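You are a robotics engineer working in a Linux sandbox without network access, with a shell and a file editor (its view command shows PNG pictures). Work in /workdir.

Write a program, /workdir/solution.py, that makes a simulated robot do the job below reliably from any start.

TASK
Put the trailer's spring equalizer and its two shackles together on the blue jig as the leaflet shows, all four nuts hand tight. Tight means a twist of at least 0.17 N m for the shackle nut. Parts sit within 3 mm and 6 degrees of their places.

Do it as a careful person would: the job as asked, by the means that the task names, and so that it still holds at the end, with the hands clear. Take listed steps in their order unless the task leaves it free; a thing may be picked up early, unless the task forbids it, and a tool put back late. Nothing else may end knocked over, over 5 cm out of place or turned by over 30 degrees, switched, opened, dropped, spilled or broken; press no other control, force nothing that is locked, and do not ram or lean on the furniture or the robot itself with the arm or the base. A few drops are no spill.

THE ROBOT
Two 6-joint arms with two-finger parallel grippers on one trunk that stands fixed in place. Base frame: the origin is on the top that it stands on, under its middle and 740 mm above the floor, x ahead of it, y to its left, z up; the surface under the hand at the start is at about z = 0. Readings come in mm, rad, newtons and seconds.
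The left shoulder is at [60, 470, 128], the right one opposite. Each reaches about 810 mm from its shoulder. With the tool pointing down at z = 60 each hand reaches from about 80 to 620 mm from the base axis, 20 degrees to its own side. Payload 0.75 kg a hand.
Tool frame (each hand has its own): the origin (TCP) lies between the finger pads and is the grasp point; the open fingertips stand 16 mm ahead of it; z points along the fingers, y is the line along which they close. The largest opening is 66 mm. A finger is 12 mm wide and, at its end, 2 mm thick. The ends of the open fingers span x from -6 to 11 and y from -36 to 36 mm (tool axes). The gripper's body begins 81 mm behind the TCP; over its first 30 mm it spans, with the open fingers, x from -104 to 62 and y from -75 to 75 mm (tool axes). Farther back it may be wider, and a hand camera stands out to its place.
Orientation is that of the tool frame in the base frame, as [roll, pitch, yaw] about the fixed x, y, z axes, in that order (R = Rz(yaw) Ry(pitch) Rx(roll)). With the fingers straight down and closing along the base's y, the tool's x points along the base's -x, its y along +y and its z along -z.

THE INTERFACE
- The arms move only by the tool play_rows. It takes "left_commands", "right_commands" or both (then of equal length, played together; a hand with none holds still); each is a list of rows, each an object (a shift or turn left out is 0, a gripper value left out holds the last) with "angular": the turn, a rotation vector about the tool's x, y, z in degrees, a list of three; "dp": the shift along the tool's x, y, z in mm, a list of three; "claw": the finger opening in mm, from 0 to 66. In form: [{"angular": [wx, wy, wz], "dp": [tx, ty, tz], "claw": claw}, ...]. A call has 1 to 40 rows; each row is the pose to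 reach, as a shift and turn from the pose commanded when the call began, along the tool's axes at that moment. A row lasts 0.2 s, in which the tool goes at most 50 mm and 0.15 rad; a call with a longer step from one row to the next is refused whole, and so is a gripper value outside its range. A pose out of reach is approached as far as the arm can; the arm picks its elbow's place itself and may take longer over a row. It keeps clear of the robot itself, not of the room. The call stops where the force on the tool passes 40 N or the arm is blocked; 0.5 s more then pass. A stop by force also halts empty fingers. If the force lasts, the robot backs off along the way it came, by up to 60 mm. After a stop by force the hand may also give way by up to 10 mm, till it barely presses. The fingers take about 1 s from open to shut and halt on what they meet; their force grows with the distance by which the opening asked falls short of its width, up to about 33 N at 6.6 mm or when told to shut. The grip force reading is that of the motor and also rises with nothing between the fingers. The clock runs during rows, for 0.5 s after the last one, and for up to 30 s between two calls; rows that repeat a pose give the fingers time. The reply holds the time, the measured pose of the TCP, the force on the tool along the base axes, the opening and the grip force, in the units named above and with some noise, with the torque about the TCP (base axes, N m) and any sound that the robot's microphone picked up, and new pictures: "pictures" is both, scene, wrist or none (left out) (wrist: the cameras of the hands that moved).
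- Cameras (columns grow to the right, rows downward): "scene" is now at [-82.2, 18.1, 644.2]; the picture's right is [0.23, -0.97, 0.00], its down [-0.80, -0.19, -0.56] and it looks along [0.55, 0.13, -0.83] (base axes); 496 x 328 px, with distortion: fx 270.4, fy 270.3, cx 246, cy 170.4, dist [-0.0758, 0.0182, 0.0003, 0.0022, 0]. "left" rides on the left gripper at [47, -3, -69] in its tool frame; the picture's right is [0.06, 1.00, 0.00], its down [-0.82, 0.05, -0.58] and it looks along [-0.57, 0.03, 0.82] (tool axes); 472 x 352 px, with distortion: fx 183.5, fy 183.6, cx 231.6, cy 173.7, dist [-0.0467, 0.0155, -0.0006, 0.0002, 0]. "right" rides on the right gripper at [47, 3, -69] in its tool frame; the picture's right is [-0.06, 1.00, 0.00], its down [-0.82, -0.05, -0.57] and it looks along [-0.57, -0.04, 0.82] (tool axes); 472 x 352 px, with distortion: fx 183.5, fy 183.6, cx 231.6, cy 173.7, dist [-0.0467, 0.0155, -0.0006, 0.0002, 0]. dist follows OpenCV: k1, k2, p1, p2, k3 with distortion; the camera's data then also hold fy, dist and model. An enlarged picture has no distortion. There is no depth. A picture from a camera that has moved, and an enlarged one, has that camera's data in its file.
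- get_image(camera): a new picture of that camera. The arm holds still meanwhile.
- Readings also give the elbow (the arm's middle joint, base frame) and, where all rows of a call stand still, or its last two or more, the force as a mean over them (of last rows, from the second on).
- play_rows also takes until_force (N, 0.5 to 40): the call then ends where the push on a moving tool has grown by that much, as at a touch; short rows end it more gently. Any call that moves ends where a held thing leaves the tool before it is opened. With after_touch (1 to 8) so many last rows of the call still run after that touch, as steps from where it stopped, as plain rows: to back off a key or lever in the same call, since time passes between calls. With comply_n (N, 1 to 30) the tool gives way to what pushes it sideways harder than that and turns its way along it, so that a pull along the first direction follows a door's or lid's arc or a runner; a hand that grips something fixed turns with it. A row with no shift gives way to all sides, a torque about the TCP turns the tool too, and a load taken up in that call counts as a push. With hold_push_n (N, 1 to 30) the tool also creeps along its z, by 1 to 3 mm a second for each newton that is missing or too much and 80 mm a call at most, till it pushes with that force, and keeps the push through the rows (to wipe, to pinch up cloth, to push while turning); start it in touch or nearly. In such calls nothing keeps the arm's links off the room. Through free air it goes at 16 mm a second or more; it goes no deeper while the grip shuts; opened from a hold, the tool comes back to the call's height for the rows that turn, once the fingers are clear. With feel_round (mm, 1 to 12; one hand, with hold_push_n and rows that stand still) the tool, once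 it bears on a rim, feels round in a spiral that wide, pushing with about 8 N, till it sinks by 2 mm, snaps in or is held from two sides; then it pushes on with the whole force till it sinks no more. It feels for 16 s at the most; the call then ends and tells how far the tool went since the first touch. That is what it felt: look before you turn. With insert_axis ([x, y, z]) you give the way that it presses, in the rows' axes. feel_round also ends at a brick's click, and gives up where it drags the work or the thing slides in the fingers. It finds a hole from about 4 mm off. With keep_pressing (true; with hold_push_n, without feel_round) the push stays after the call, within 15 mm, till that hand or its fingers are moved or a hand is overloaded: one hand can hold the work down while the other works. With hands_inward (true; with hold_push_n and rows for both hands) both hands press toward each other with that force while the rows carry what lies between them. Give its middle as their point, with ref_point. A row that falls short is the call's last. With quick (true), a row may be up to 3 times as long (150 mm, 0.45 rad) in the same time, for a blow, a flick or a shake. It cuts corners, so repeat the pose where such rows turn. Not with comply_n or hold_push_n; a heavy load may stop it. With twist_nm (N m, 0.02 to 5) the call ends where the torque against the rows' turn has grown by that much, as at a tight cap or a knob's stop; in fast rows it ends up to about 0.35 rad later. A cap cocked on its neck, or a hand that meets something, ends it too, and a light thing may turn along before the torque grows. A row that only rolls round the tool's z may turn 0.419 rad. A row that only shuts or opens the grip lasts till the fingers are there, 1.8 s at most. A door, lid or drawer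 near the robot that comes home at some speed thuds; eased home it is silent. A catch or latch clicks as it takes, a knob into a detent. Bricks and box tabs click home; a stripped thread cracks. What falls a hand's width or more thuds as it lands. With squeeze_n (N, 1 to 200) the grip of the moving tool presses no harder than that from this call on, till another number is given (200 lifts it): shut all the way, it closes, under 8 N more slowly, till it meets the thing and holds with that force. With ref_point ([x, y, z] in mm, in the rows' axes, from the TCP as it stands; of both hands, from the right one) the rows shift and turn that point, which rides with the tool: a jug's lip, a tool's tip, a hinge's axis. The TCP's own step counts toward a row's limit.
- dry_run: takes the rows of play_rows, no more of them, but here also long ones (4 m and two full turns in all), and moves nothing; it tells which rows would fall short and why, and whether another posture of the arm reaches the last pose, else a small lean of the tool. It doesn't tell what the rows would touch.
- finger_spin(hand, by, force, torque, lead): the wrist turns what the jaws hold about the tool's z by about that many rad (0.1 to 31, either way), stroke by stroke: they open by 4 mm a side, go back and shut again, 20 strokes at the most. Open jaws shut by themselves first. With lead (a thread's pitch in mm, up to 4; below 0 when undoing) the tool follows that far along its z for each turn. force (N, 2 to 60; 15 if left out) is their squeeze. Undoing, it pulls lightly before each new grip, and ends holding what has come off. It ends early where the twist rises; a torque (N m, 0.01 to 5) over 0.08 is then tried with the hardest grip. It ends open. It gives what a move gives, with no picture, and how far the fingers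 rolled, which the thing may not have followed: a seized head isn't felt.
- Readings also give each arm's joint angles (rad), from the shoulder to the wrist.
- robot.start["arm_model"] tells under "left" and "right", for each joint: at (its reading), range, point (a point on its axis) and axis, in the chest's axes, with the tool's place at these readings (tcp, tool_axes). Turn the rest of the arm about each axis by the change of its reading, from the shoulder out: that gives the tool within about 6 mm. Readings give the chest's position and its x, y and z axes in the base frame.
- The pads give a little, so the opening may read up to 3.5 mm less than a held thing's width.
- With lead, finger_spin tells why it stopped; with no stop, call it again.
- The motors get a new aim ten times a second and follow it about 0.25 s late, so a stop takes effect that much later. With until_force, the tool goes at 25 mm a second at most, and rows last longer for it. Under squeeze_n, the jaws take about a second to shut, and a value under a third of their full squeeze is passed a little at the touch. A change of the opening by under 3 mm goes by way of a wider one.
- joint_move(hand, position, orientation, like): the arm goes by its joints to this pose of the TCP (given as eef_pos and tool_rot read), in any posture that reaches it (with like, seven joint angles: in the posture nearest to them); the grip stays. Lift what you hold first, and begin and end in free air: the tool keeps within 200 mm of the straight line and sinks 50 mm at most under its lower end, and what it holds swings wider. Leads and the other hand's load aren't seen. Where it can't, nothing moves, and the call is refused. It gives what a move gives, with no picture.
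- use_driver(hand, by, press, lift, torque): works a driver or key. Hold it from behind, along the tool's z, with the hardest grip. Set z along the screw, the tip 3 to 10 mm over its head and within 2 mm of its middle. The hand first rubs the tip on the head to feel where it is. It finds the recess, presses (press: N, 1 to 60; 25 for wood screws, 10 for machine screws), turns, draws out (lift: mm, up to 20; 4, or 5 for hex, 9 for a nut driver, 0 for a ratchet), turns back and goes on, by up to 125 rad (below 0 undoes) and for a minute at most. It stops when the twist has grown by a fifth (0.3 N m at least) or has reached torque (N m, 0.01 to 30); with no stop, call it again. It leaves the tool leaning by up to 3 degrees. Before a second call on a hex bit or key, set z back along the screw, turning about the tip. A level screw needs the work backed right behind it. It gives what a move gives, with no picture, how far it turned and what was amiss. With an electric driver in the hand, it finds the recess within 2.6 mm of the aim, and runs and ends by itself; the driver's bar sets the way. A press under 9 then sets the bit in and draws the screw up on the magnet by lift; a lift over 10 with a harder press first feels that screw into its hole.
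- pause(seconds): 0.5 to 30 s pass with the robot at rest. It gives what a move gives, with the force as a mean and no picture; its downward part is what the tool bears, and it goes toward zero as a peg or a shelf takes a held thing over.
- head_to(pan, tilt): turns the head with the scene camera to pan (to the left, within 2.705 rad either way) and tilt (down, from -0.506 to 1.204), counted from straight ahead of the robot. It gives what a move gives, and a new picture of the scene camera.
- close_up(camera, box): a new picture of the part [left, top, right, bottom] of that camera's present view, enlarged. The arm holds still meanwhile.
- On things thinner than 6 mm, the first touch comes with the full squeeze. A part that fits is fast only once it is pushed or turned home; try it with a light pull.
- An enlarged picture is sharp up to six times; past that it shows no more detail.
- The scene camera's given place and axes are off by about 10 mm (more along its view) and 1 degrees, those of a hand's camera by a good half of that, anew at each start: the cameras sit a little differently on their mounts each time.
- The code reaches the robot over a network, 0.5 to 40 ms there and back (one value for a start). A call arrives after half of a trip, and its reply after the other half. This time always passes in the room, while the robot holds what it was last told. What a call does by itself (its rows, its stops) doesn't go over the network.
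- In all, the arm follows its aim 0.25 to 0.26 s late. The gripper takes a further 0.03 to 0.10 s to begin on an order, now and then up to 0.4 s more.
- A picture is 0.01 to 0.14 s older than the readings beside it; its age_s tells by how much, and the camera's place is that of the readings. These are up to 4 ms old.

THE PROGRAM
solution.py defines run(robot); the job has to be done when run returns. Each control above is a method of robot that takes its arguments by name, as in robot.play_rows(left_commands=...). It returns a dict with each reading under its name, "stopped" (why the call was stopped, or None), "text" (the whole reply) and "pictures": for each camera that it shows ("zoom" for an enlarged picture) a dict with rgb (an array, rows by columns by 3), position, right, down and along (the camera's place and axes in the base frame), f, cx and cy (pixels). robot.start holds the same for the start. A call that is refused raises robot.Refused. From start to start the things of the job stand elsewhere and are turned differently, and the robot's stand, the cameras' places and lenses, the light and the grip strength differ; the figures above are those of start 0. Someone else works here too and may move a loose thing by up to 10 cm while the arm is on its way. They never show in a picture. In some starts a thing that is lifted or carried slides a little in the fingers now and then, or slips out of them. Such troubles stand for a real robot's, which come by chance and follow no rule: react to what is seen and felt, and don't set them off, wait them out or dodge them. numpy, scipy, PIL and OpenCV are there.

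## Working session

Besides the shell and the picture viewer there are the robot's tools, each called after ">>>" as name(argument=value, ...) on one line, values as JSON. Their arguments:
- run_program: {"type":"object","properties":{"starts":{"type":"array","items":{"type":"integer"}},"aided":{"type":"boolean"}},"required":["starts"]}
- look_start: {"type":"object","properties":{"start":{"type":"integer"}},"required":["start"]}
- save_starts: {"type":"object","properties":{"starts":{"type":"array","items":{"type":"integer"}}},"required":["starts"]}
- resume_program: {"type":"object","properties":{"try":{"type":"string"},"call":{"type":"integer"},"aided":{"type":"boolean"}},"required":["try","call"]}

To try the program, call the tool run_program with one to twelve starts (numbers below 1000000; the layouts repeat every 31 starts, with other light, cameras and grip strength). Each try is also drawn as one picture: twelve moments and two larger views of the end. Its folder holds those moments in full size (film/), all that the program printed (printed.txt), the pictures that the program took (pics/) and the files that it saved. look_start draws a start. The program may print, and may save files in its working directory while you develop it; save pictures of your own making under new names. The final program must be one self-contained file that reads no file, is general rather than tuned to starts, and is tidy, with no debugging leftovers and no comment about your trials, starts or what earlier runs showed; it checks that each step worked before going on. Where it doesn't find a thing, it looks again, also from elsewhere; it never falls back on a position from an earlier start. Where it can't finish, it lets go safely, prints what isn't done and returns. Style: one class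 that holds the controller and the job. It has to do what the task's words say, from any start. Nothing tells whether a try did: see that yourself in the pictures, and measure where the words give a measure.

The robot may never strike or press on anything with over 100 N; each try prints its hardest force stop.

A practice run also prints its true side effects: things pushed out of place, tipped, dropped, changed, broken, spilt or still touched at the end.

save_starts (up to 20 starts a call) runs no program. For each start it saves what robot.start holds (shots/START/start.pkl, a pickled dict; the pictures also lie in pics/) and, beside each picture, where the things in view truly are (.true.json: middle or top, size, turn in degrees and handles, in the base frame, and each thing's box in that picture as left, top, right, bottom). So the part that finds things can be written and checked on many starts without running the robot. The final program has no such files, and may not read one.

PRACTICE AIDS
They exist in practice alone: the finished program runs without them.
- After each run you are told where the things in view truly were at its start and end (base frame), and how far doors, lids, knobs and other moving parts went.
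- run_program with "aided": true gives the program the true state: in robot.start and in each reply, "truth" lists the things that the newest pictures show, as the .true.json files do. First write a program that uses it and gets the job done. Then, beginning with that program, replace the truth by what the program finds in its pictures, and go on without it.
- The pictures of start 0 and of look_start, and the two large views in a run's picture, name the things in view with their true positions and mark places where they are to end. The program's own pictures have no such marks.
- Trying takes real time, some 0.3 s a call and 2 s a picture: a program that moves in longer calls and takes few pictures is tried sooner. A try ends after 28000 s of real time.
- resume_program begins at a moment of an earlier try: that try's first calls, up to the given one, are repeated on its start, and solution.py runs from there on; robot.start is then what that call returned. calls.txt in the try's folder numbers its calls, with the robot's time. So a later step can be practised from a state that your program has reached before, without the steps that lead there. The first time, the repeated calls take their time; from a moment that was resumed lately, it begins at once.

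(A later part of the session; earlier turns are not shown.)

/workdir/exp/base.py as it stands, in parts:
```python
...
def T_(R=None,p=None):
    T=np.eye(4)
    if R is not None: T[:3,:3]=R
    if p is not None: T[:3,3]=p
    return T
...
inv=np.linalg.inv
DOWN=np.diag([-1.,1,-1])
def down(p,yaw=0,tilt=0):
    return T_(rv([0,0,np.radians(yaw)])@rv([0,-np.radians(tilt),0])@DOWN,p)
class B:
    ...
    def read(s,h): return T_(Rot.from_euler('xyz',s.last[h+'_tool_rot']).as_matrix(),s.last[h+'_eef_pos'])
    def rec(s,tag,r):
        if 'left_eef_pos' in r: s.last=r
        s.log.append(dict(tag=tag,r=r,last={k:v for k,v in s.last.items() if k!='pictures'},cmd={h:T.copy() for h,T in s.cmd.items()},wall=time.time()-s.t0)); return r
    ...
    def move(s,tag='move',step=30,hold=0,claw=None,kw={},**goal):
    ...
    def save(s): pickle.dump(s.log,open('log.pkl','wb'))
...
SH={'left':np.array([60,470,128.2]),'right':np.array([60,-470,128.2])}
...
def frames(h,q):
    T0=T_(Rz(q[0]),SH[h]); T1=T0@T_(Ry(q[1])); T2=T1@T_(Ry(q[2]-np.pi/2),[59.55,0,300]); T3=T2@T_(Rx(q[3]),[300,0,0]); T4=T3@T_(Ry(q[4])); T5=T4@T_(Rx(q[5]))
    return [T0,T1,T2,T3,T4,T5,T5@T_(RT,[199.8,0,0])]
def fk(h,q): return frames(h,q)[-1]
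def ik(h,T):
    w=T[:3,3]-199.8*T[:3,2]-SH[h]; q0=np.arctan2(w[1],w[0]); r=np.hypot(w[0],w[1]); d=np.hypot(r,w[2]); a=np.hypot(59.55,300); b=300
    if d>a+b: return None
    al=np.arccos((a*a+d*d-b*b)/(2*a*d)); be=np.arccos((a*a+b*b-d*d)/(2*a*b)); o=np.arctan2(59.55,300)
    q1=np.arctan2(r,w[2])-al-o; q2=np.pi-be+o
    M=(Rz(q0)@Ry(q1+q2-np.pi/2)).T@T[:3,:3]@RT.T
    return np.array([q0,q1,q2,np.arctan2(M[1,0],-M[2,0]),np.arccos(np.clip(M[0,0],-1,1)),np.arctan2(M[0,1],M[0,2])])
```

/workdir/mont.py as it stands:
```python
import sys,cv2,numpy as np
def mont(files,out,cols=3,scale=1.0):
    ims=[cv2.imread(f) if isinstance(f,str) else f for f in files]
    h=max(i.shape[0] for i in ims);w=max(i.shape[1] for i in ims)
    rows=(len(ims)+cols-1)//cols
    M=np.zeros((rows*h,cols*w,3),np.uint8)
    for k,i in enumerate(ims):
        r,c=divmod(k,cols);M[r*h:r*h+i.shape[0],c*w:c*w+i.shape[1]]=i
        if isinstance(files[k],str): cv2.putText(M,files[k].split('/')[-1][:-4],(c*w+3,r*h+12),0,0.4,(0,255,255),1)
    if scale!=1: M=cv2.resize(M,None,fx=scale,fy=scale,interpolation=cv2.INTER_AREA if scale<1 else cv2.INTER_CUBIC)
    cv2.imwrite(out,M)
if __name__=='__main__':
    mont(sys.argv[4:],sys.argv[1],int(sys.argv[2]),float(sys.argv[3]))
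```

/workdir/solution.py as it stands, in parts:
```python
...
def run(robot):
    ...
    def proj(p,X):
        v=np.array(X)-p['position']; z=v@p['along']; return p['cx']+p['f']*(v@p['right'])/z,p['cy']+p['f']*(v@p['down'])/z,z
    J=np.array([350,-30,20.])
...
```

View /workdir/pics/a.png

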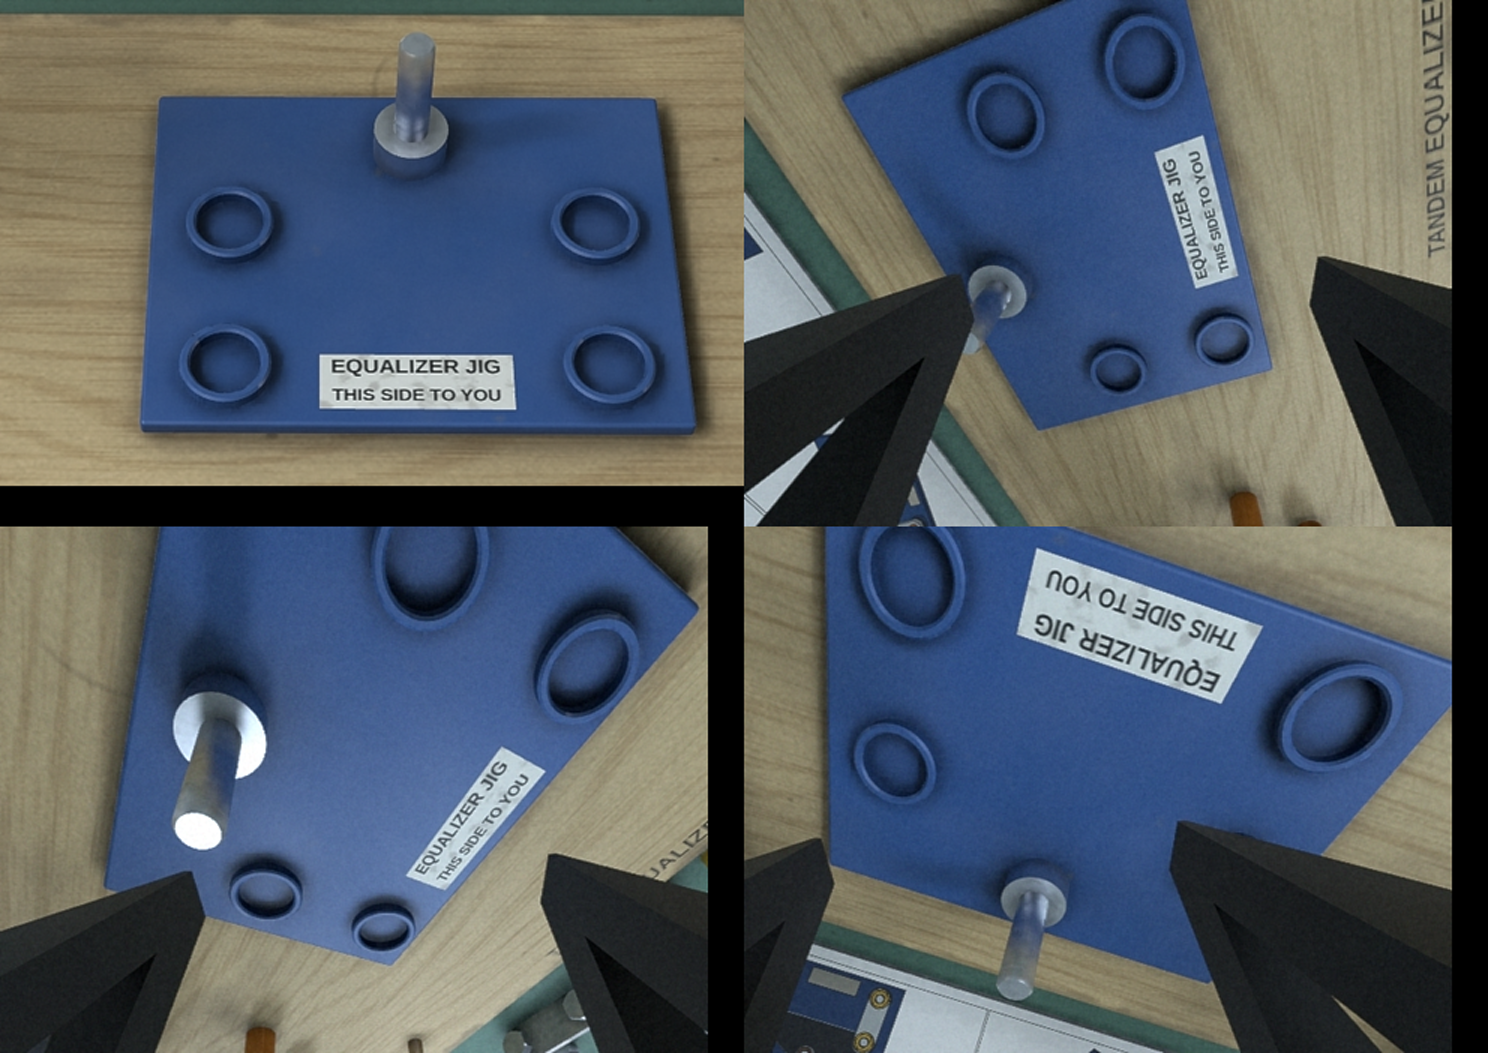

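```bash
cd /workdir && mkdir -p src && cat > src/a_math.py <<'EOF'
from types import SimpleNamespace as Record

import cv2
import numpy as np
from numpy.linalg import inv, norm
from scipy.spatial import ConvexHull
from scipy.spatial.transform import Rotation

cv2.setNumThreads(1)
X, Y, Z = np.eye(3)
DEG = np.pi / 180


# ---------------------------------------------------------------- rigid motions

def turn(vector):
    """Rotation matrix of a rotation vector."""
    return cv2.Rodrigues(np.asarray(vector, float))[0]


def turn_vector(rotation):
    return Rotation.from_matrix(rotation[:3, :3]).as_rotvec()


def pose(rotation=None, place=None):
    result = np.eye(4)
    if rotation is not None:
        result[:3, :3] = rotation[:3, :3]
    if place is not None:
        result[:3, 3] = place
    return result


def apply(frame, points):
    return np.asarray(points, float) @ frame[:3, :3].T + frame[:3, 3]


def shifted(frame, shift):
    return pose(frame, frame[:3, 3] + shift)


def nudged(frame, step):
    """The frame shifted by step[:3] and turned about its own origin by step[3:] (outer axes)."""
    return pose(turn(step[3:]) @ frame[:3, :3], frame[:3, 3] + step[:3])


def gap(frame, goal):
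    """The step that nudges frame to goal."""
    return np.r_[goal[:3, 3] - frame[:3, 3], turn_vector(goal[:3, :3] @ frame[:3, :3].T)]


def unit(vector):
    vector = np.asarray(vector, float)
    return vector / (norm(vector, axis=-1, keepdims=True) + 1e-12)


def angle_between(a, b):
    return np.arctan2(norm(np.cross(a, b)), np.dot(a, b))


def align(a, b):
    """The least rotation that takes direction a to direction b."""
    return turn(unit(np.cross(a, b)) * angle_between(a, b))


def wrap(angle, period=2 * np.pi):
    return (angle + period / 2) % period - period / 2


def heading(vector):
    return np.arctan2(vector[1], vector[0])


def circle(count, start=0.0):
    angles = start + np.arange(count) * 2 * np.pi / count
    return np.c_[np.cos(angles), np.sin(angles)]

EOF
cat > src/b_shapes.py <<'EOF'

# ---------------------------------------------------------------- shapes

def edge_samples(start, end, normal_a, normal_b, spacing=1.5):
    """Points along straight edges, as rows of: place, direction, the normals of both faces."""
    start, end, normal_a, normal_b = (np.reshape(a, (-1, 3)) for a in (start, end, normal_a, normal_b))
    counts = np.maximum(1, np.round(norm(end - start, axis=1) / spacing)).astype(int)
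    edge = np.repeat(np.arange(len(start)), counts)
    share = (np.arange(len(edge)) - (np.cumsum(counts) - counts)[edge] + 0.5) / counts[edge]
    along = (end - start)[edge]
    return np.c_[start[edge] + along * share[:, None], unit(along), normal_a[edge], normal_b[edge]]


def wall_edges(core, profile, rounded, facing, spacing):
    """Edges of a wall that keeps the distances of profile [(distance, z), ...] from a convex polygon."""
    if len(core) == 1:
        offsets = circle(48)
        anchors = np.repeat(core, 48, axis=0)
    else:
        sides = unit(np.roll(core, -1, axis=0) - core) @ [[0, -1], [1, 0]]
        anchors, offsets = [], []
        for corner, before, after in zip(core, np.roll(sides, 1, axis=0), sides):
            sweep = (heading(after) - heading(before)) % (2 * np.pi)
            angles = heading(before) + np.linspace(0, sweep, 2 + int(sweep / 0.14))
            fan = np.c_[np.cos(angles), np.sin(angles)] if rounded else [(before + after) / (1 + before @ after)]
            offsets.extend(fan)
            anchors.extend([corner] * len(fan))
        anchors, offsets = np.array(anchors), np.array(offsets)
    grid = np.array([np.c_[anchors + r * offsets, np.full(len(anchors), z)] for r, z in profile])
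    beside = np.roll(grid, -1, axis=1)
    faces = facing * unit(np.cross(beside[:-1] - grid[:-1], grid[1:] - grid[:-1]))
    cap = np.broadcast_to(Z, grid[:1].shape)
    capped = np.concatenate([-cap, faces, cap])
    return np.r_[edge_samples(grid, beside, capped[:-1], capped[1:], spacing),
                 edge_samples(grid[:-1], grid[1:], np.roll(faces, 1, axis=1), faces, spacing)]


def solid(core, profile, holes=(), rounded=True, spacing=1.5):
    """A convex polygon (or a line or a point), widened by a profile along z, with round holes (x, y, r)."""
    core, profile = np.array(core, float), np.array(profile, float)
    low, high = profile[0, 1], profile[-1, 1]
    edges = [wall_edges(core, profile, rounded, 1, spacing)]
    edges += [wall_edges(np.array([[x, y]]), [(r, low), (r, high)], True, -1, spacing) for x, y, r in holes]
    reach = profile[:, 0].max()
    return Record(core=core, profile=profile, holes=holes, edges=np.concatenate(edges), planes=None,
                  low=np.r_[core.min(0) - reach, low], high=np.r_[core.max(0) + reach, high])


def rod(x, y, radius, low, high, bore=None):
    return solid([(x, y)], [(radius, low), (radius, high)], [(x, y, bore)] if bore else ())


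def block(x0, x1, y0, y1, low, high, spacing=1.5):
    return solid([(x0, y0), (x1, y0), (x1, y1), (x0, y1)], [(0, low), (0, high)], rounded=False, spacing=spacing)


def hull(corners):
    """A convex solid that only hides things and has no edges to be matched."""
    corners = np.array(corners, float)
    return Record(planes=np.unique(ConvexHull(corners).equations.round(6), axis=0), edges=np.zeros((0, 12)),
                  low=corners.min(0), high=corners.max(0))


def shape(*solids):
    edges = np.concatenate([s.edges for s in solids])
    low, high = np.min([s.low for s in solids], 0), np.max([s.high for s in solids], 0)
    return Record(solids=solids, edges=edges, creased=np.sum(edges[:, 6:9] * edges[:, 9:], 1) < 0.8,
                  low=low, high=high, middle=(low + high) / 2, radius=norm(high - low) / 2)


def solid_distance(body, points):
    """About the distance of points from a solid; below zero inside it."""
    if body.planes is not None:
        return (points @ body.planes[:, :3].T + body.planes[:, 3]).max(-1)
    x, y, z = np.moveaxis(points, -1, 0)
    flat, inside = np.inf, len(body.core) > 2
    for (ax, ay), (dx, dy) in zip(body.core, np.roll(body.core, -1, axis=0) - body.core):
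        share = np.clip(((x - ax) * dx + (y - ay) * dy) / (dx * dx + dy * dy + 1e-9), 0, 1)
        flat = np.minimum(flat, np.hypot(x - ax - share * dx, y - ay - share * dy))
        inside = inside & ((x - ax) * dy < (y - ay) * dx)
    flat = np.where(inside, -flat, flat) - np.interp(z, body.profile[:, 1], body.profile[:, 0])
    for hx, hy, radius in body.holes:
        flat = np.maximum(flat, radius - np.hypot(x - hx, y - hy))
    return np.maximum(flat, np.maximum(body.low[2] - z, z - body.high[2]))


def shape_distance(form, points):
    return np.min([solid_distance(s, points) for s in form.solids], axis=0)


def hidden(form, eye, points, margin):
    """Which points the shape, grown by margin, hides from the eye (all in the shape's frame)."""
    result = np.zeros(len(points), bool)
    rays = eye - points + 1e-9
    near = np.flatnonzero(norm(np.cross(form.middle - points, unit(rays)), axis=1) < form.radius + margin)
    for body in form.solids if len(near) else ():
        a, b = ((bound - points[near]) / rays[near] for bound in (body.low - margin, body.high + margin))
        enter, leave = np.maximum(np.minimum(a, b).max(1), 0), np.minimum(np.maximum(a, b).min(1), 1)
        crossing = enter < leave
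        if not crossing.any():
            continue
        index, enter, leave = near[crossing], enter[crossing], leave[crossing]
        if body.planes is not None:
            rate = rays[index] @ body.planes[:, :3].T + 1e-12
            cut = (margin - body.planes[:, 3] - points[index] @ body.planes[:, :3].T) / rate
            result[index] |= (np.where(rate < 0, cut, enter[:, None]).max(1).clip(0)
                              < np.where(rate > 0, cut, leave[:, None]).min(1).clip(max=1))
        else:
            shares = enter[:, None] + (leave - enter)[:, None] * np.linspace(0.002, 0.998, 10)
            probes = points[index, None] + rays[index, None] * shares[..., None]
            result[index] |= solid_distance(body, probes).min(1) < margin
    return result

EOF
cat > src/d_vision.py <<'EOF'

# ---------------------------------------------------------------- matching shapes to pictures

def make_view(picture):
    """An enlarged picture with its camera and its colour gradients."""
    rgb = np.asarray(picture["rgb"], np.float32)
    smooth = cv2.GaussianBlur(rgb, (0, 0), 0.8)
    gx, gy = (cv2.Sobel(smooth, cv2.CV_32F, dx, 1 - dx, scale=1 / 8) for dx in (1, 0))
    grain = np.percentile(norm(gx[::3, ::3], axis=2), 30)
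    faint = 2.0 * grain + 0.025 * cv2.GaussianBlur(rgb.mean(2), (0, 0), 3) + 0.3
    frame = pose(Rotation.from_matrix(np.array([picture[k] for k in ("right", "down", "along")]).T).as_matrix(),
                 picture["position"])
    return Record(rgb=smooth, gx=gx, gy=gy, faint=faint.astype(np.float32), frame=frame, f=picture["f"],
                  centre=np.array([picture["cx"], picture["cy"]]) - PIXEL_ORIGIN,
                  size=np.array(rgb.shape[1::-1]), screens=[])


PIXEL_ORIGIN = 0.5


def project(view, points):
    local = (points - view.frame[:3, 3]) @ view.frame[:3, :3]
    return view.centre + view.f * local[..., :2] / np.maximum(local[..., 2:], 1.0)


def sight(view, pixels):
    """Unit rays through pixels."""
    flat = (np.asarray(pixels, float) - view.centre) / view.f
    return unit(flat @ view.frame[:3, :2].T + view.frame[:3, 2])


def on_level(view, pixels, height):
    rays = sight(view, pixels)
    return view.frame[:3, 3] + rays * (height - view.frame[2, 3]) / rays[..., 2:]


def sample(image, pixels):
    """Values of an image at a table (rows, columns, 2) of places."""
    return cv2.remap(image, pixels.astype(np.float32), None, cv2.INTER_LINEAR)


def outline(view, form, frame, screens=(), spacing=3.0):
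    """The edge points of a shape that show in a view: places, pixels and normals in the picture."""
    eye = apply(inv(frame), view.frame[:3, 3])
    towards = eye - form.edges[:, :3]
    front_a, front_b = (np.einsum("ij,ij->i", towards, form.edges[:, k:k + 3]) > 0 for k in (6, 9))
    edges = form.edges[(front_a != front_b) | (front_a & form.creased)]
    points = apply(frame, edges[:, :3])
    pixels = project(view, points)
    normals = unit(project(view, points + 0.1 * edges[:, 3:6] @ frame[:3, :3].T) - pixels) @ [[0, 1], [-1, 0]]
    keep = np.flatnonzero(((pixels > 3) & (pixels < view.size - 4)).all(1))
    cells = (pixels[keep] / spacing).astype(int)
    keep = keep[np.unique(cells[:, 0] * 4096 + cells[:, 1], return_index=True)[1]]
    keep = keep[~hidden(form, eye, edges[keep, :3], -0.12)]
    for other, other_frame, margin in screens:
        back = inv(other_frame)
        keep = keep[~hidden(other, apply(back, view.frame[:3, 3]), apply(back, points[keep]), margin)]
    return points[keep], pixels[keep], normals[keep]


def edge_strength(view, pixels, normals):
    """Colour gradient across the normals (n, 2) at pixels (n, m, 2), and how sure an edge that is (0 to 1)."""
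    normals = normals.astype(np.float32)
    across = sample(view.gx, pixels) * normals[:, :1, None] + sample(view.gy, pixels) * normals[:, 1:, None]
    power = np.einsum("ijk,ijk->ij", across, across)
    return np.sqrt(power), power / (power + sample(view.faint, pixels) ** 2 + 1e-6)


def edges_near(view, pixels, normals, reach, count=4):
    """The clearest edges along each normal: their distances in pixels and their weights."""
    steps = np.arange(-np.ceil(reach) - 1, np.ceil(reach) + 1.1)
    strength, sure = edge_strength(view, pixels[:, None] + normals[:, None] * steps[:, None], normals)
    before, here, after = strength[:, :-2], strength[:, 1:-1], strength[:, 2:]
    weight = np.where((here > before) & (here >= after), sure[:, 1:-1], 0)
    weight *= np.sqrt(here / (here.max(1, keepdims=True) + 1e-6))
    offset = steps[1:-1] + np.clip(0.5 * (after - before) / np.maximum(2 * here - before - after, 1e-6), -0.5, 0.5)
    best = np.argsort(-weight, axis=1)[:, :count]
    return np.take_along_axis(offset, best, 1), np.take_along_axis(weight, best, 1)


def direction_maps(view):
    """Two images: how sure an edge each pixel is, times the cosine and sine of twice its direction."""
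    if not hasattr(view, "directions"):
        xx, yy, xy = (np.einsum("ijk,ijk->ij", a, b) for a, b in
                      ((view.gx, view.gx), (view.gy, view.gy), (view.gx, view.gy)))
        view.directions = np.dstack([xx - yy, 2 * xy]) / (xx + yy + 2 * view.faint ** 2)[..., None]
    return view.directions


def slide(view, form, frame, reach, screens=(), blur=1.0):
    """Shift a shape across the view by up to reach (mm) to where it fits best: the frame and its score."""
    points, pixels, normals = outline(view, form, frame, screens)
    if len(points) < 12:
        return frame, 0.0
    depth = 1 / np.mean(1 / ((points - view.frame[:3, 3]) @ view.frame[:3, 2]))
    span = int(min(reach * view.f / depth, 90)) + 1
    cells = np.round(pixels).astype(int)
    low, high = cells.min(0), cells.max(0) + 1
    stencil = np.zeros((*(high - low)[::-1], 2), np.float32)
    stencil[cells[:, 1] - low[1], cells[:, 0] - low[0]] = np.c_[2 * normals[:, 0] ** 2 - 1, 2 * normals.prod(1)]
    padded = cv2.copyMakeBorder(direction_maps(view), span, span, span, span, cv2.BORDER_CONSTANT)
    scores = cv2.matchTemplate(padded[low[1]:high[1] + 2 * span, low[0]:high[0] + 2 * span], stencil, cv2.TM_CCORR)
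    _, score, _, where = cv2.minMaxLoc(cv2.GaussianBlur(scores, (0, 0), blur))
    return shifted(frame, view.frame[:3, :2] @ (np.array(where) - span) * depth / view.f), score / len(points)


def fit(views, members, frame, spread, reach=2.0, expected=None, rounds=3):
    """Fit a rigid group of shapes, members = [(shape, its frame in the group)], to the edges in the views.

    The group is expected at a frame, within spread (six deviations, or their covariance). Edges are sought
    up to reach (mm) from the outline. The result holds the frame, what the pictures tell about it
    (information), the number of outline points in view and the share of them that lie on an edge.
    """
    expected = frame if expected is None else expected
    prior = inv(spread) if np.ndim(spread) == 2 else np.diag(1 / np.square(spread))
    result = Record(frame=frame, information=np.zeros((6, 6)), count=0, score=0.0)
    for _ in range(rounds):
        found = []
        for view in views:
            for index, (form, local) in enumerate(members):
                others = [(f, frame @ l, 0.3) for k, (f, l) in enumerate(members) if k != index]
                points, pixels, normals = outline(view, form, frame @ local, view.screens + others)
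                if len(points) == 0:
                    continue
                scale = view.f / ((points - view.frame[:3, 3]) @ view.frame[:3, 2])
                slope = np.c_[normals, -np.sum(normals * (pixels - view.centre), 1) / view.f]
                slope = slope @ view.frame[:3, :3].T * scale[:, None]
                span = np.clip(reach * np.median(scale), 2.5, 30)
                found.append((np.c_[slope, np.cross(points - frame[:3, 3], slope)],
                              *edges_near(view, pixels, normals, span), np.full(len(points), span),
                              np.maximum(0.6, 0.12 * scale)))
        if not found:
            break
        slope, offset, weight, span, sharp = (np.concatenate(column) for column in zip(*found))
        pull, step = gap(frame, expected), np.zeros(6)
        for shrink in np.geomspace(0.5, 0.15, 8):
            width = np.maximum(span * shrink, sharp)
            miss = offset - (slope @ step)[:, None]
            belief = weight * np.exp(-0.5 * (miss / width[:, None]) ** 2)
            total = belief.sum(1) + 1e-9
            trust = total / (total + 0.25) / (3 * width) ** 2
            information = slope.T @ (slope * trust[:, None])
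            step = np.linalg.solve(information + prior,
                                   slope.T @ (trust * (belief * offset).sum(1) / total) + prior @ pull)
        frame, reach = nudged(frame, step), reach * 0.45
        on_edge = (weight * np.exp(-0.5 * (miss / (1.7 * sharp[:, None])) ** 2)).max(1)
        result = Record(frame=frame, information=information, count=len(slope), score=float(on_edge.mean()))
    return result

EOF
cat > dev.py <<'EOF'
import glob,pickle,time,sys
_src=''.join(open(f).read() for f in sorted(glob.glob('/workdir/src/[a-y]_*.py')))
exec(compile(_src,'/workdir/all.py','exec')); open('/workdir/all.py','w').write(_src)
from mont import mont
np.set_printoptions(precision=2,suppress=True,linewidth=170)
def draw(view,items,scale=2,screens=None,gain=1.0):
    im=cv2.resize(np.clip(view.rgb[...,::-1]*gain,0,255).astype(np.uint8),None,fx=scale,fy=scale,interpolation=cv2.INTER_CUBIC)
    for k,(form,fr,*col) in enumerate(items):
        _,px,_=outline(view,form,fr,view.screens if screens is None else screens)
        for u,v in (px+0.5)*scale-0.5:
            im[int(round(v)),int(round(u))]=col[0] if col else (0,0,255)
    return im
def shape_ba(make,par,obs,iters=5,reach=1.5,fixed=(),spread=(5,5,5,.05,.05,.05),verbose=True,psig=1.0):
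    """obs: list of Record(views, frame); make(**par)->shape. Edge counts must not depend on par: nearest-sample matching is used."""
    from scipy.spatial import cKDTree
    names=[k for k in par if k not in fixed]
    for it in range(iters):
        S=make(**par); Ss=[make(**{**par,k:par[k]+0.01}) for k in names]
        D=[]
        for s2 in Ss:
            if len(s2.edges)==len(S.edges): D.append((s2.edges[:,:3]-S.edges[:,:3])/0.01)
            else:
                j=cKDTree(np.c_[s2.edges[:,:3],s2.edges[:,3:]*20]).query(np.c_[S.edges[:,:3],S.edges[:,3:]*20])[1]
                d=s2.edges[j,:3]-S.edges[:,:3]; d-=S.edges[:,3:6]*np.sum(d*S.edges[:,3:6],1)[:,None]; D.append(d/0.01)
        D=np.array(D); tree=cKDTree(S.edges[:,:3])
        H=np.eye(len(names))/psig**2; g=np.zeros(len(names)); sc=[]
        for o in obs:
            r=fit(o.views,[(S,np.eye(4))],o.frame,getattr(o,'spread',spread),reach,rounds=2,expected=getattr(o,'expected',None)); o.frame=r.frame; o.score=r.score; sc.append(r.score)
            A=np.zeros((6+len(names),)*2); b=np.zeros(6+len(names)); A[:6,:6]=np.diag(1/np.square(getattr(o,'spread',spread)))
            if hasattr(o,'expected'): b[:6]=A[:6,:6]@gap(o.frame,o.expected)
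            for v in o.views:
                P,px,n=outline(v,S,o.frame,v.screens)
                if len(P)<5: continue
                scale=v.f/((P-v.frame[:3,3])@v.frame[:3,2])
                sl=np.c_[n,-np.sum(n*(px-v.centre),1)/v.f]@v.frame[:3,:3].T*scale[:,None]
                idx=tree.query(apply(inv(o.frame),P))[1]
                J=np.c_[sl,np.cross(P-o.frame[:3,3],sl),np.einsum('kij,ij->ik',D[:,idx],sl@o.frame[:3,:3])]
                span=np.clip(reach*np.median(scale),2.5,30)
                off,w=edges_near(v,px,n,span); wd=np.maximum(span*0.35,np.maximum(.6,.12*scale))
                be=w*np.exp(-.5*(off/wd[:,None])**2); tot=be.sum(1)+1e-9; tr=tot/(tot+.25)/(3*wd)**2
                A+=J.T@(J*tr[:,None]); b+=J.T@(tr*(be*off).sum(1)/tot)
            K=A[6:,:6]@inv(A[:6,:6]); H+=A[6:,6:]-K@A[:6,6:]; g+=b[6:]-K@b[:6]
        d=np.linalg.solve(H,g)*1.3
        for k,x in zip(names,d): par[k]+=x
    if verbose: print('score %.2f'%np.mean(sc),{k:(round(float(par[k]),2),round(float(s),2)) for k,s in zip(names,np.sqrt(np.diag(inv(H))))})
    return par
EOF
cat > exp/jig1.py <<'EOF'
from dev import *
L=pickle.load(open('runs/005_start5/log.pkl','rb'))
v=make_view(L[3]['r']['pictures']['zoom'])
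for n,px,z in [('c',(160,97),17),('c',(657,100),17),('c',(141,424),17),('c',(695,427),17),('l',(319,354),17),('l',(516,409),17),('r',(229,222),22),('r',(595,223),22),('r',(225,363),22),('r',(609,364),22),('ro',(180,363),22),('ri',(190,363),22),('col',(411,128),32),('col',(374,128),32),('top',(418,45),80)]:
    print(n,on_level(v,np.array(px)/1.5,z))
L=pickle.load(open('runs/004_start5/log.pkl','rb'))
V=[make_view(l['r']['pictures']['zoom']) for l in L[3:]]
for k,px,z in [(0,(335,134),9),(2,(1241-992,134),9),(3,(263,442-324),9),(5,(1331-992,444-324),9),(1,(690-496,160),17),(1,(903-496,290),17),(2,(1054-992,181),25),(2,(1058-992,268),20),(0,(377,237),19),(0,(369,286),19),(3,(355,383-324),19),(3,(414,402-324),19),(3,(482,402-324),19),(4,(579-496,402-324),19),(1,(600-496,108),0),(1,(975-496,108),0),(4,(758-496,566-324),10),(3,(241,504-324),20),(3,(197,441-324),20),(3,(105,441-324),20)]:
    print(on_level(V[k],np.array(px),z))
EOF
PYTHONPATH=. python3 exp/jig1.py
```

```text
Traceback (most recent call last):
  File "/workdir/exp/jig1.py", line 1, in <module>
    from dev import *
  File "/workdir/dev.py", line 3, in <module>
    exec(compile(_src,'/workdir/all.py','exec')); open('/workdir/all.py','w').write(_src)
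    ~~~~^^^^^^^^^^^^^^^^^^^^^^^^^^^^^^^^^^^^^^^^
  File "/workdir/all.py", line 3, in <module>
    exec(compile(_src,'/workdir/all.py','exec')); open('/workdir/all.py','w').write(_src)
    ^^^^^^^^^^
ModuleNotFoundError: No module named 'cv2'
```

```bash
cd /workdir && cat > py <<'EOF'
#!/bin/bash
cd /workdir; OMP_NUM_THREADS=1 OPENBLAS_NUM_THREADS=1 PYTHONPATH=/workdir:/workdir/exp:$PYTHONPATH exec python3 "$@"
EOF
chmod +x py; ./py exp/jig1.py; ./py -c "import cv2,scipy,numpy;print(cv2.__version__,scipy.__version__,numpy.__version__)"
```

```text
c [428.7   56.52  17.  ]
c [ 426.93 -153.03   17.  ]
c [270.54  57.72  17.  ]
c [ 269.1  -150.98   17.  ]
l [301.44  -9.62  17.  ]
l [276.95 -84.06  17.  ]
r [360.39  26.02  22.  ]
r [ 359.79 -120.45   22.  ]
r [294.37  26.36  22.  ]
r [ 293.82 -120.12   22.  ]
ro [294.39  43.53  22.  ]
ri [294.38  39.71  22.  ]
col [400.17 -47.67  32.  ]
col [400.18 -32.6   32.  ]
top [402.95 -48.    80.  ]
[483.   348.86   9.  ]
[ 478.99 -447.31    9.  ]
[157.03 351.04   9.  ]
[ 154.47 -445.73    9.  ]
[428.23  56.09  17.  ]
[ 270.22 -151.7    17.  ]
[ 399.48 -220.49   25.  ]
[ 294.07 -211.4    20.  ]
[332.81 271.37  19.  ]
[273.57 269.26  19.  ]
[213.54 271.82  19.  ]
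[193.4 212.1  19. ]
[193.31 147.56  19.  ]
[193.93 147.69  19.  ]
[517.23 161.4    0.  ]
[ 516.65 -260.84    0.  ]
[ 50.56 -11.59  10.  ]
[ 94.42 349.92  20.  ]
[153.8  405.95  20.  ]
[153.92 490.73  20.  ]
4.12.0 1.16.1 2.3.5
```

```bash
cd /workdir && cat > exp/jig2.py <<'EOF'
from dev import *
import base
def mk(hx=80,hy=105,t=8,ch=0.6,xf=11,xn=-55,ro=17.2,ri=13.4,rh=5,xp=51,cr=15,chh=15,pr=7,ph=66,pc=1.2,l0=-73,l1=-47.5,ly=37.5,ry=73):
    z=17
    return shape(solid([(-hx,-hy),(hx,-hy),(hx,hy),(-hx,hy)],[(0,z-t),(0,z-ch),(-ch,z)],rounded=False),*[rod(x,y,ro,z,z+rh,ri) for x in(xf,xn) for y in(-ry,ry)],
      rod(xp,0,cr,z,z+chh),solid([(xp,0)],[(pr,z+chh),(pr,z+ph-pc),(pr-pc,z+ph)]),block(l0,l1,-ly,ly,z,z+.05))
def fing(s): return shape(hull([(x,s*y,16) for x in(-6,6) for y in(0,2)]+[(x,s*y,-55) for x in(-20,20) for y in(0,35)]))
F={s:fing(s) for s in(-1,1)}
if __name__=='__main__':
  S=mk(); obs=[]
  for st in (2,5,11):
    L=pickle.load(open(f'runs/005_start{st}/log.pkl','rb'))
    for l in L:
        if l['tag'] in('jig:right','jig:left'):
            h=l['tag'][4:]; v=make_view(l['r']['pictures']['zoom']); r=l['last']
            T=pose(Rotation.from_euler('xyz',r[h+'_tool_rot']).as_matrix(),r[h+'_eef_pos'])
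            v.screens=[(F[s],T@pose(None,[0,s*33,0]),5) for s in F]
            best=None; t0=time.time()
            for dz in (0,-8,8):
              for yaw in (0,-.04,.04):
                fr,sc=slide(v,S,pose(turn(Z*yaw),[355,-35,dz]),25,v.screens,blur=2.5)
                res=fit([v],[(S,np.eye(4))],fr,(15,15,15,.08,.08,.08),9,rounds=5)
                if best is None or res.score>best.score: best=res
              if best.score>0.55: break
            obs.append(Record(views=[v],frame=best.frame,score=best.score,h=h,st=st,r=r,T=T,cmd=l['cmd'][h]))
    print(st,np.array([o.score for o in obs if o.st==st]),time.time()-t0)
  import inspect
  par={k:float(p.default) for k,p in inspect.signature(mk).parameters.items()}
  good=[o for o in obs if o.score>0.4]
  par=shape_ba(mk,par,good,4,1.5,fixed=('ry',)); par=shape_ba(mk,par,good,4,1.0,fixed=('ry',))
  S=mk(**par)
  mont([draw(o.views[0],[(S,o.frame)],scale=1.5) for o in good[3::len(good)//4][:4]],'pics/a.png',2)
  pickle.dump([Record(frame=o.frame,cam=o.views[0].frame,score=o.score,h=o.h,st=o.st,r=o.r,T=o.T,cmd=o.cmd) for o in good],open('exp/jigobs.pkl','wb'))
EOF
time ./py exp/jig2.py
```

```text
2 [0.61 0.68 0.56 0.59 0.66 0.66 0.64 0.64 0.72 0.67 0.62 0.66 0.7  0.66 0.63 0.63 0.68 0.66 0.64 0.64 0.65 0.65 0.62 0.68 0.65 0.67 0.65 0.61 0.62 0.66 0.63 0.64 0.66
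 0.69 0.69 0.68 0.64 0.66 0.69 0.6  0.62 0.62 0.64 0.63] 0.19151091575622559
5 [0.61 0.69 0.57 0.62 0.64 0.63 0.66 0.64 0.69 0.63 0.62 0.66 0.7  0.66 0.62 0.64 0.65 0.63 0.65 0.63 0.64 0.63 0.61 0.68 0.62 0.66 0.63 0.62 0.6  0.66 0.61 0.62 0.62
 0.68 0.68 0.66 0.61 0.64 0.67 0.62 0.6  0.59 0.64 0.61] 0.20136690139770508
11 [0.62 0.72 0.47 0.59 0.68 0.65 0.67 0.67 0.74 0.65 0.66 0.67 0.71 0.66 0.64 0.67 0.68 0.68 0.68 0.65 0.65 0.67 0.6  0.67 0.6  0.66 0.61 0.62 0.6  0.66 0.62 0.63 0.62
 0.65 0.68 0.63 0.61 0.61 0.67 0.6  0.6  0.57 0.6  0.61] 0.23057341575622559
score 0.75 {'hx': (79.59, 0.03), 'hy': (104.54, 0.03), 't': (6.25, 0.32), 'ch': (0.43, 0.03), 'xf': (9.9, 0.03), 'xn': (-56.14, 0.03), 'ro': (17.16, 0.01), 'ri': (13.86, 0.01), 'rh': (5.98, 0.05), 'xp': (50.1, 0.05), 'cr': (15.1, 0.03), 'chh': (15.12, 0.11), 'pr': (6.93, 0.02), 'ph': (67.0, 0.1), 'pc': (0.89, 0.05), 'l0': (-72.98, 0.03), 'l1': (-48.72, 0.03), 'ly': (37.17, 0.03)}
score 0.77 {'hx': (79.61, 0.03), 'hy': (104.51, 0.03), 't': (4.96, 0.31), 'ch': (0.26, 0.03), 'xf': (9.96, 0.03), 'xn': (-56.08, 0.03), 'ro': (17.17, 0.01), 'ri': (13.84, 0.01), 'rh': (6.2, 0.05), 'xp': (50.19, 0.05), 'cr': (15.1, 0.03), 'chh': (15.27, 0.1), 'pr': (6.94, 0.02), 'ph': (67.31, 0.09), 'pc': (0.96, 0.05), 'l0': (-72.96, 0.03), 'l1': (-48.67, 0.03), 'ly': (37.19, 0.03)}
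real	1m2.777s
user	1m0.295s
sys	0m1.836s
```

View /workdir/pics/a.png

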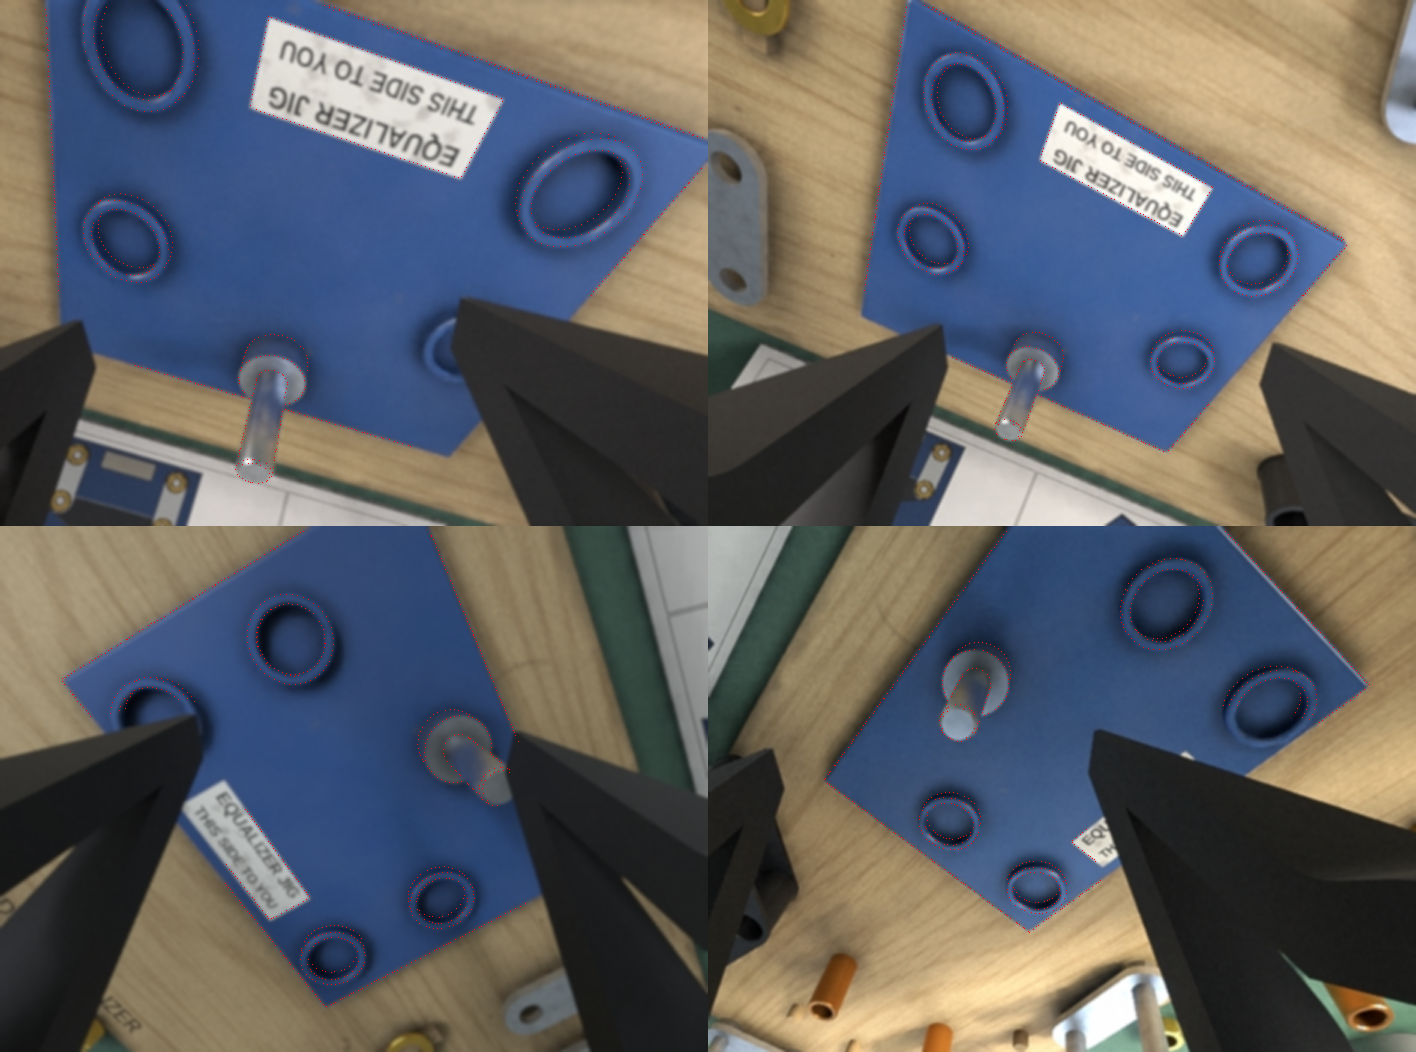

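```bash
cd /workdir && cat > exp/kin1.py <<'EOF'
from dev import *
import base
from scipy.optimize import least_squares
O=pickle.load(open('exp/jigobs.pkl','rb'))
def grav(h,q):
    F=base.frames(h,q); ms=[(1,0.8,[20,0,200]),(2,0.35,[105,0,0]),(2,0.45,[250,0,0]),(4,0.15,[45,0,0]),(5,0.6,[110,0,0])]
    ax=[F[0][:3,2],F[1][:3,1],F[2][:3,1],F[3][:3,0],F[4][:3,1],F[5][:3,0]]
    return np.array([sum(m*9.81e-3*np.cross(apply(F[k],c)-F[j][:3,3],-Z)@ax[j] for k,m,c in ms if k>=j) for j in range(6)])
if __name__=='__main__':
 for st in(2,5,11):
  for h in('left','right'):
    os_=[o for o in O if o.st==st and o.h==h and o.score>0.6]
    if h=='right': os_=os_[:15]
    for o in os_:
        o.q=base.ik(h,o.T); o.g=grav(h,o.q); o.C=inv(o.frame)@o.cam; o.e=base.ik(h,o.cmd)-o.q
    M0=inv(os_[0].T)@os_[0].cam
    J0=pose(None,[355,-35,0])
    raw=np.array([gap(o.T,J0@o.C@inv(M0)) for o in os_]); raw[:,3:]/=DEG
    print(st,h,'raw mean',raw.mean(0),'sd',raw.std(0))
    for mode in (0,1,2):
        def res(x):
            out=[]
            for o in os_:
                q=o.q+x[:6]*.01+(mode>0)*x[15:21]*.01*o.g+(mode>1)*x[21:27]*.1*o.e
                P=base.fk(h,q); Q=pose(None,x[6:9]+[355,-35,0])@o.C@inv(nudged(M0,x[9:15]*[1,1,1,.01,.01,.01]))
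                out.append(gap(P,Q)*[1,1,1,200,200,200])
            return np.r_[np.ravel(out),x*0.03]
        s=least_squares(res,np.zeros(27)); r=s.fun[:-27].reshape(-1,6)
        print('  ',mode,'rms',r.std(0)*[1,1,1,.286,.286,.286],'off',s.x[:6].round(1),'J',s.x[6:9].round(1),'M',s.x[9:15].round(1),('g',s.x[16:20]) [1] if mode else '',s.x[21:] if mode>1 else '')
EOF
time ./py exp/kin1.py
```

```text
2 left raw mean [-7.15 -2.2   2.34 -1.89 -0.06  1.53] sd [2.24 4.91 0.73 0.29 0.2  0.15]
   0 rms [0.18 0.17 0.23 0.07 0.11 0.06] off [ 0.1 -0.8  0.2 -0.9 -2.  -2.5] J [ 2.8 -0.7  3.8] M [ 5.1 -4.9 -2.6  0.6 -0.3 -0.4]  
   1 rms [0.18 0.17 0.23 0.07 0.1  0.06] off [ 0.1 -1.1 -0.1 -0.9 -1.9 -2.5] J [ 2.6 -0.4  4.5] M [ 5.1 -4.9 -3.   0.6 -0.3 -0.4] [ 0.03  0.12 -0.17 -0.6 ] 
   2 rms [0.17 0.18 0.22 0.07 0.1  0.05] off [ 0.1 -1.3 -0.5 -0.9 -1.9 -2.5] J [ 2.8 -0.2  4.7] M [ 5.1 -4.9 -2.9  0.6 -0.3 -0.3] [ 0.04  0.23 -0.14 -0.56] [ 0.74  0.06  0.34  0.67  0.63 -0.07]
2 right raw mean [-2.44  7.86 -8.09  2.56 -0.92 -1.22] sd [1.27 1.78 1.39 0.34 0.26 0.34]
   0 rms [0.29 0.23 0.36 0.08 0.09 0.05] off [-0.   0.4 -1.   0.8 -3.4  0.8] J [8.4 1.3 1.2] M [-1.5 -1.4  9.  -0.3 -0.8  1.4]  
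   1 rms [0.28 0.21 0.31 0.06 0.09 0.05] off [-0.1 -0.8  2.6  0.9 -3.3  0.7] J [ 8.  -0.3  2.4] M [-1.4 -1.5  9.4 -0.3 -0.8  1.4] [ 0.07 -0.85  0.73  0.94] 
   2 rms [0.29 0.18 0.27 0.06 0.08 0.04] off [-0.2 -1.   1.7  0.8 -3.4  0.7] J [ 7.9 -0.8  2.5] M [-1.4 -1.6  9.6 -0.3 -0.8  1.4] [ 0.07 -0.53  0.93  0.26] [ 0.71  0.21  0.5   0.5  -0.49 -0.06]
5 left raw mean [ 1.33  2.55  6.21  1.54 -2.28 -2.31] sd [3.83 2.4  1.07 0.53 0.32 0.2 ]
   0 rms [0.14 0.16 0.19 0.06 0.07 0.03] off [-1.   0.2  0.2  3.5  0.   2.9] J [0.2 2.3 1.5] M [ 3.3  4.5 -8.7 -1.4 -0.5  0.7]  
   1 rms [0.14 0.16 0.19 0.06 0.07 0.03] off [-1.   0.1  0.6  3.5  0.   2.9] J [0.2 2.5 1.3] M [ 3.3  4.5 -8.3 -1.4 -0.5  0.7] [ 0.   -0.08  0.35  0.24] 
   2 rms [0.15 0.16 0.18 0.06 0.07 0.03] off [-1.   0.2  0.4  3.5  0.1  2.9] J [0.3 2.4 1.2] M [ 3.3  4.5 -8.3 -1.4 -0.5  0.7] [-0.01 -0.04  0.24  0.11] [ 0.    0.    0.16 -0.73  0.69  0.07]
5 right raw mean [-1.07  3.05 -3.37  0.26 -0.71 -1.08] sd [1.41 0.97 0.39 0.34 0.23 0.1 ]
   0 rms [0.33 0.26 0.28 0.11 0.11 0.07] off [ 0.3 -0.3 -0.2 -0.3 -0.4  1.8] J [ 0.1 -0.   3.2] M [-1.1  3.   2.6  0.7 -0.2  0.4]  
   1 rms [0.34 0.25 0.26 0.11 0.11 0.07] off [ 0.3 -1.   1.3 -0.3 -0.3  1.8] J [-0.3 -0.7  3.9] M [-1.   3.   2.8  0.7 -0.2  0.4] [ 0.05 -0.34  0.22  0.58] 
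   2 rms [0.31 0.25 0.25 0.1  0.11 0.06] off [ 0.3 -1.2  1.1 -0.3 -0.2  1.8] J [-0.4 -0.9  4.1] M [-1.   3.   3.1  0.7 -0.3  0.4] [ 0.06 -0.27  0.52  0.68] [0.91 0.07 0.1  0.97 0.23 0.98]
11 left raw mean [ 2.05  1.01 -5.94  1.03 -0.91 -1.15] sd [1.07 0.81 0.57 0.32 0.21 0.14]
   0 rms [0.19 0.27 0.35 0.1  0.1  0.06] off [-0.5  0.1  0.6  2.5 -0.   1.4] J [0.1 2.  1.6] M [1.  2.2 2.2 0.6 0.1 0.4]  
   1 rms [0.19 0.28 0.35 0.1  0.09 0.06] off [-0.5 -0.4  1.3  2.5  0.   1.4] J [-0.2  2.3  2.1] M [1.1 2.2 2.3 0.6 0.1 0.4] [ 0.04 -0.14  0.13  0.19] 
   2 rms [0.18 0.28 0.33 0.1  0.1  0.06] off [-0.6 -0.6  2.   2.5  0.   1.4] J [-0.5  2.4  2.4] M [1.1 2.1 2.4 0.6 0.1 0.3] [ 0.04 -0.3   0.18  0.41] [ 0.39 -0.11 -0.07  0.66 -0.26  1.15]
11 right raw mean [-8.14 -4.62  3.62  3.52  3.41 -5.28] sd [2.61 3.33 2.94 0.74 0.47 0.63]
   0 rms [0.38 0.38 0.28 0.08 0.12 0.07] off [-2.8 -1.3  1.4  8.8 -1.2  4.2] J [1.4 2.4 2.7] M [ 7.   3.6 -3.1  0.5 -1.1  2.8]  
   1 rms [0.39 0.36 0.29 0.07 0.11 0.07] off [-2.9 -2.3  2.2  8.8 -1.   4.2] J [1.  1.3 4.3] M [ 7.   3.5 -3.2  0.5 -1.1  2.8] [ 0.08 -0.14  0.07  0.15] 
   2 rms [0.38 0.31 0.21 0.09 0.11 0.07] off [-2.8 -2.5  3.4  8.8 -0.9  4.2] J [0.9 1.3 4.6] M [ 7.1  3.6 -3.1  0.5 -1.1  2.8] [ 0.1  -0.49  0.06  0.49] [ 0.57  0.03 -0.02  0.08  0.04  0.01]
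real	0m12.957s
user	0m12.853s
sys	0m0.060s
```

```bash
cd /workdir && cat exp/base.py - > solution.py <<'EOF'
def run(robot):
    b=B(robot); rng=np.random.default_rng(0)
    for h in SH: b.cmd[h][:3,:3]=DOWN
    base={'left':down([330,100,170],-30),'right':down([330,-160,170],30)}
    def at(d): return {h:T_(None,d)@base[h] for h in base}
    b.move('A',**at([0,0,50]))
    b.move('A',**base)
    for i in range(4): b.rec('Apause',robot.pause(seconds=1))
    for i in range(4): b.move('Astill',**base)
    for i in range(2): b.move('Astill5',**base,hold=4)
    b.move('Aclaw',**base,hold=4,claw=30)
    for k in range(1,13): b.move('Bdn',**at([0,0,-k]))
    for k in range(1,25): b.move('Bup',**at([0,0,-12+k]))
    for i in range(3): b.rec('Bpause',robot.pause(seconds=1))
    for i in range(3): b.move('Bstill',**at([0,0,12]))
    for k in range(1,13): b.move('Cdn',**at([0,0,12-3*k]))
    b.move('D',**at([0,0,50]))
    b.move('Dslow',step=2,**at([0,0,0]))
    b.move('Dslow',step=1,**at([0,0,-10]))
    b.move('Dslow',step=0.5,**at([0,0,-20]))
    b.move('D',**at([0,0,50]))
    b.move('Duf',step=5,kw=dict(until_force=30),**{'left':at([0,0,0])['left']})
    b.move('Duf',step=5,kw=dict(until_force=30),**{'right':at([0,0,0])['right']})
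    b.move('Duf',step=5,kw=dict(until_force=30),**{'left':at([0,0,-10])['left']})
    for k in list(range(1,8))+list(range(6,-8,-1)): b.move('Ex',**at([k*.7,0,-10]))
    b.move('D',**at([0,0,50]))
    for h in SH:
        r=robot.joint_move(hand=h,position=base[h][:3,3].tolist(),orientation=Rot.from_matrix(base[h][:3,:3]).as_euler('xyz').tolist()); b.cmd[h]=base[h]; b.rec('jm',r)
    for i in range(2): b.move('Fstill',**base)
    for k in range(1,4): b.move('Fdn',**at([0,0,-3*k]))
    print(robot.dry_run(left_commands=[{"dp":[0,0,5]}])['text'])
    print(robot.dry_run(left_commands=[{"dp":[-400,0,5]}])['text'])
    b.save()
EOF
cat > exp/ctl.py <<'EOF'
import sys
from base import *
np.set_printoptions(precision=1,suppress=True,linewidth=170,sign=' ',floatmode='fixed')
def jac(h,q):
    F=frames(h,q); ax=[F[0][:3,2],F[1][:3,1],F[2][:3,1],F[3][:3,0],F[4][:3,1],F[5][:3,0]]
    return np.array([np.r_[np.cross(a,F[6][:3,3]-f[:3,3])/1000,a] for a,f in zip(ax,F)]).T
def rd(r,h): return T_(Rot.from_euler('xyz',r[h+'_tool_rot']).as_matrix(),r[h+'_eef_pos'])
def f(a,n=1): return ' '.join('%5.*f'%(n,x) for x in a)
if __name__=='__main__':
  L=pickle.load(open(sys.argv[1]+'/log.pkl','rb')); h=sys.argv[2]
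  for l in L:
    r=l['r']; T=rd(r,h); q=ik(h,T); qc=ik(h,l['cmd'][h])
    tau=jac(h,q).T@np.r_[r[h+'_ft_force'],r[h+'_ft_torque']]
    print('%-7s%5.1f %5.1f'%(l['tag'],r['time'],l['cmd'][h][2,3]),'|',f(T[:3,3]-l['cmd'][h][:3,3]),'|',f((q-qc)[[0,1,2,4]]*1000,0),'|',f(tau[:3]))
EOF
```

```text
(no output)
```

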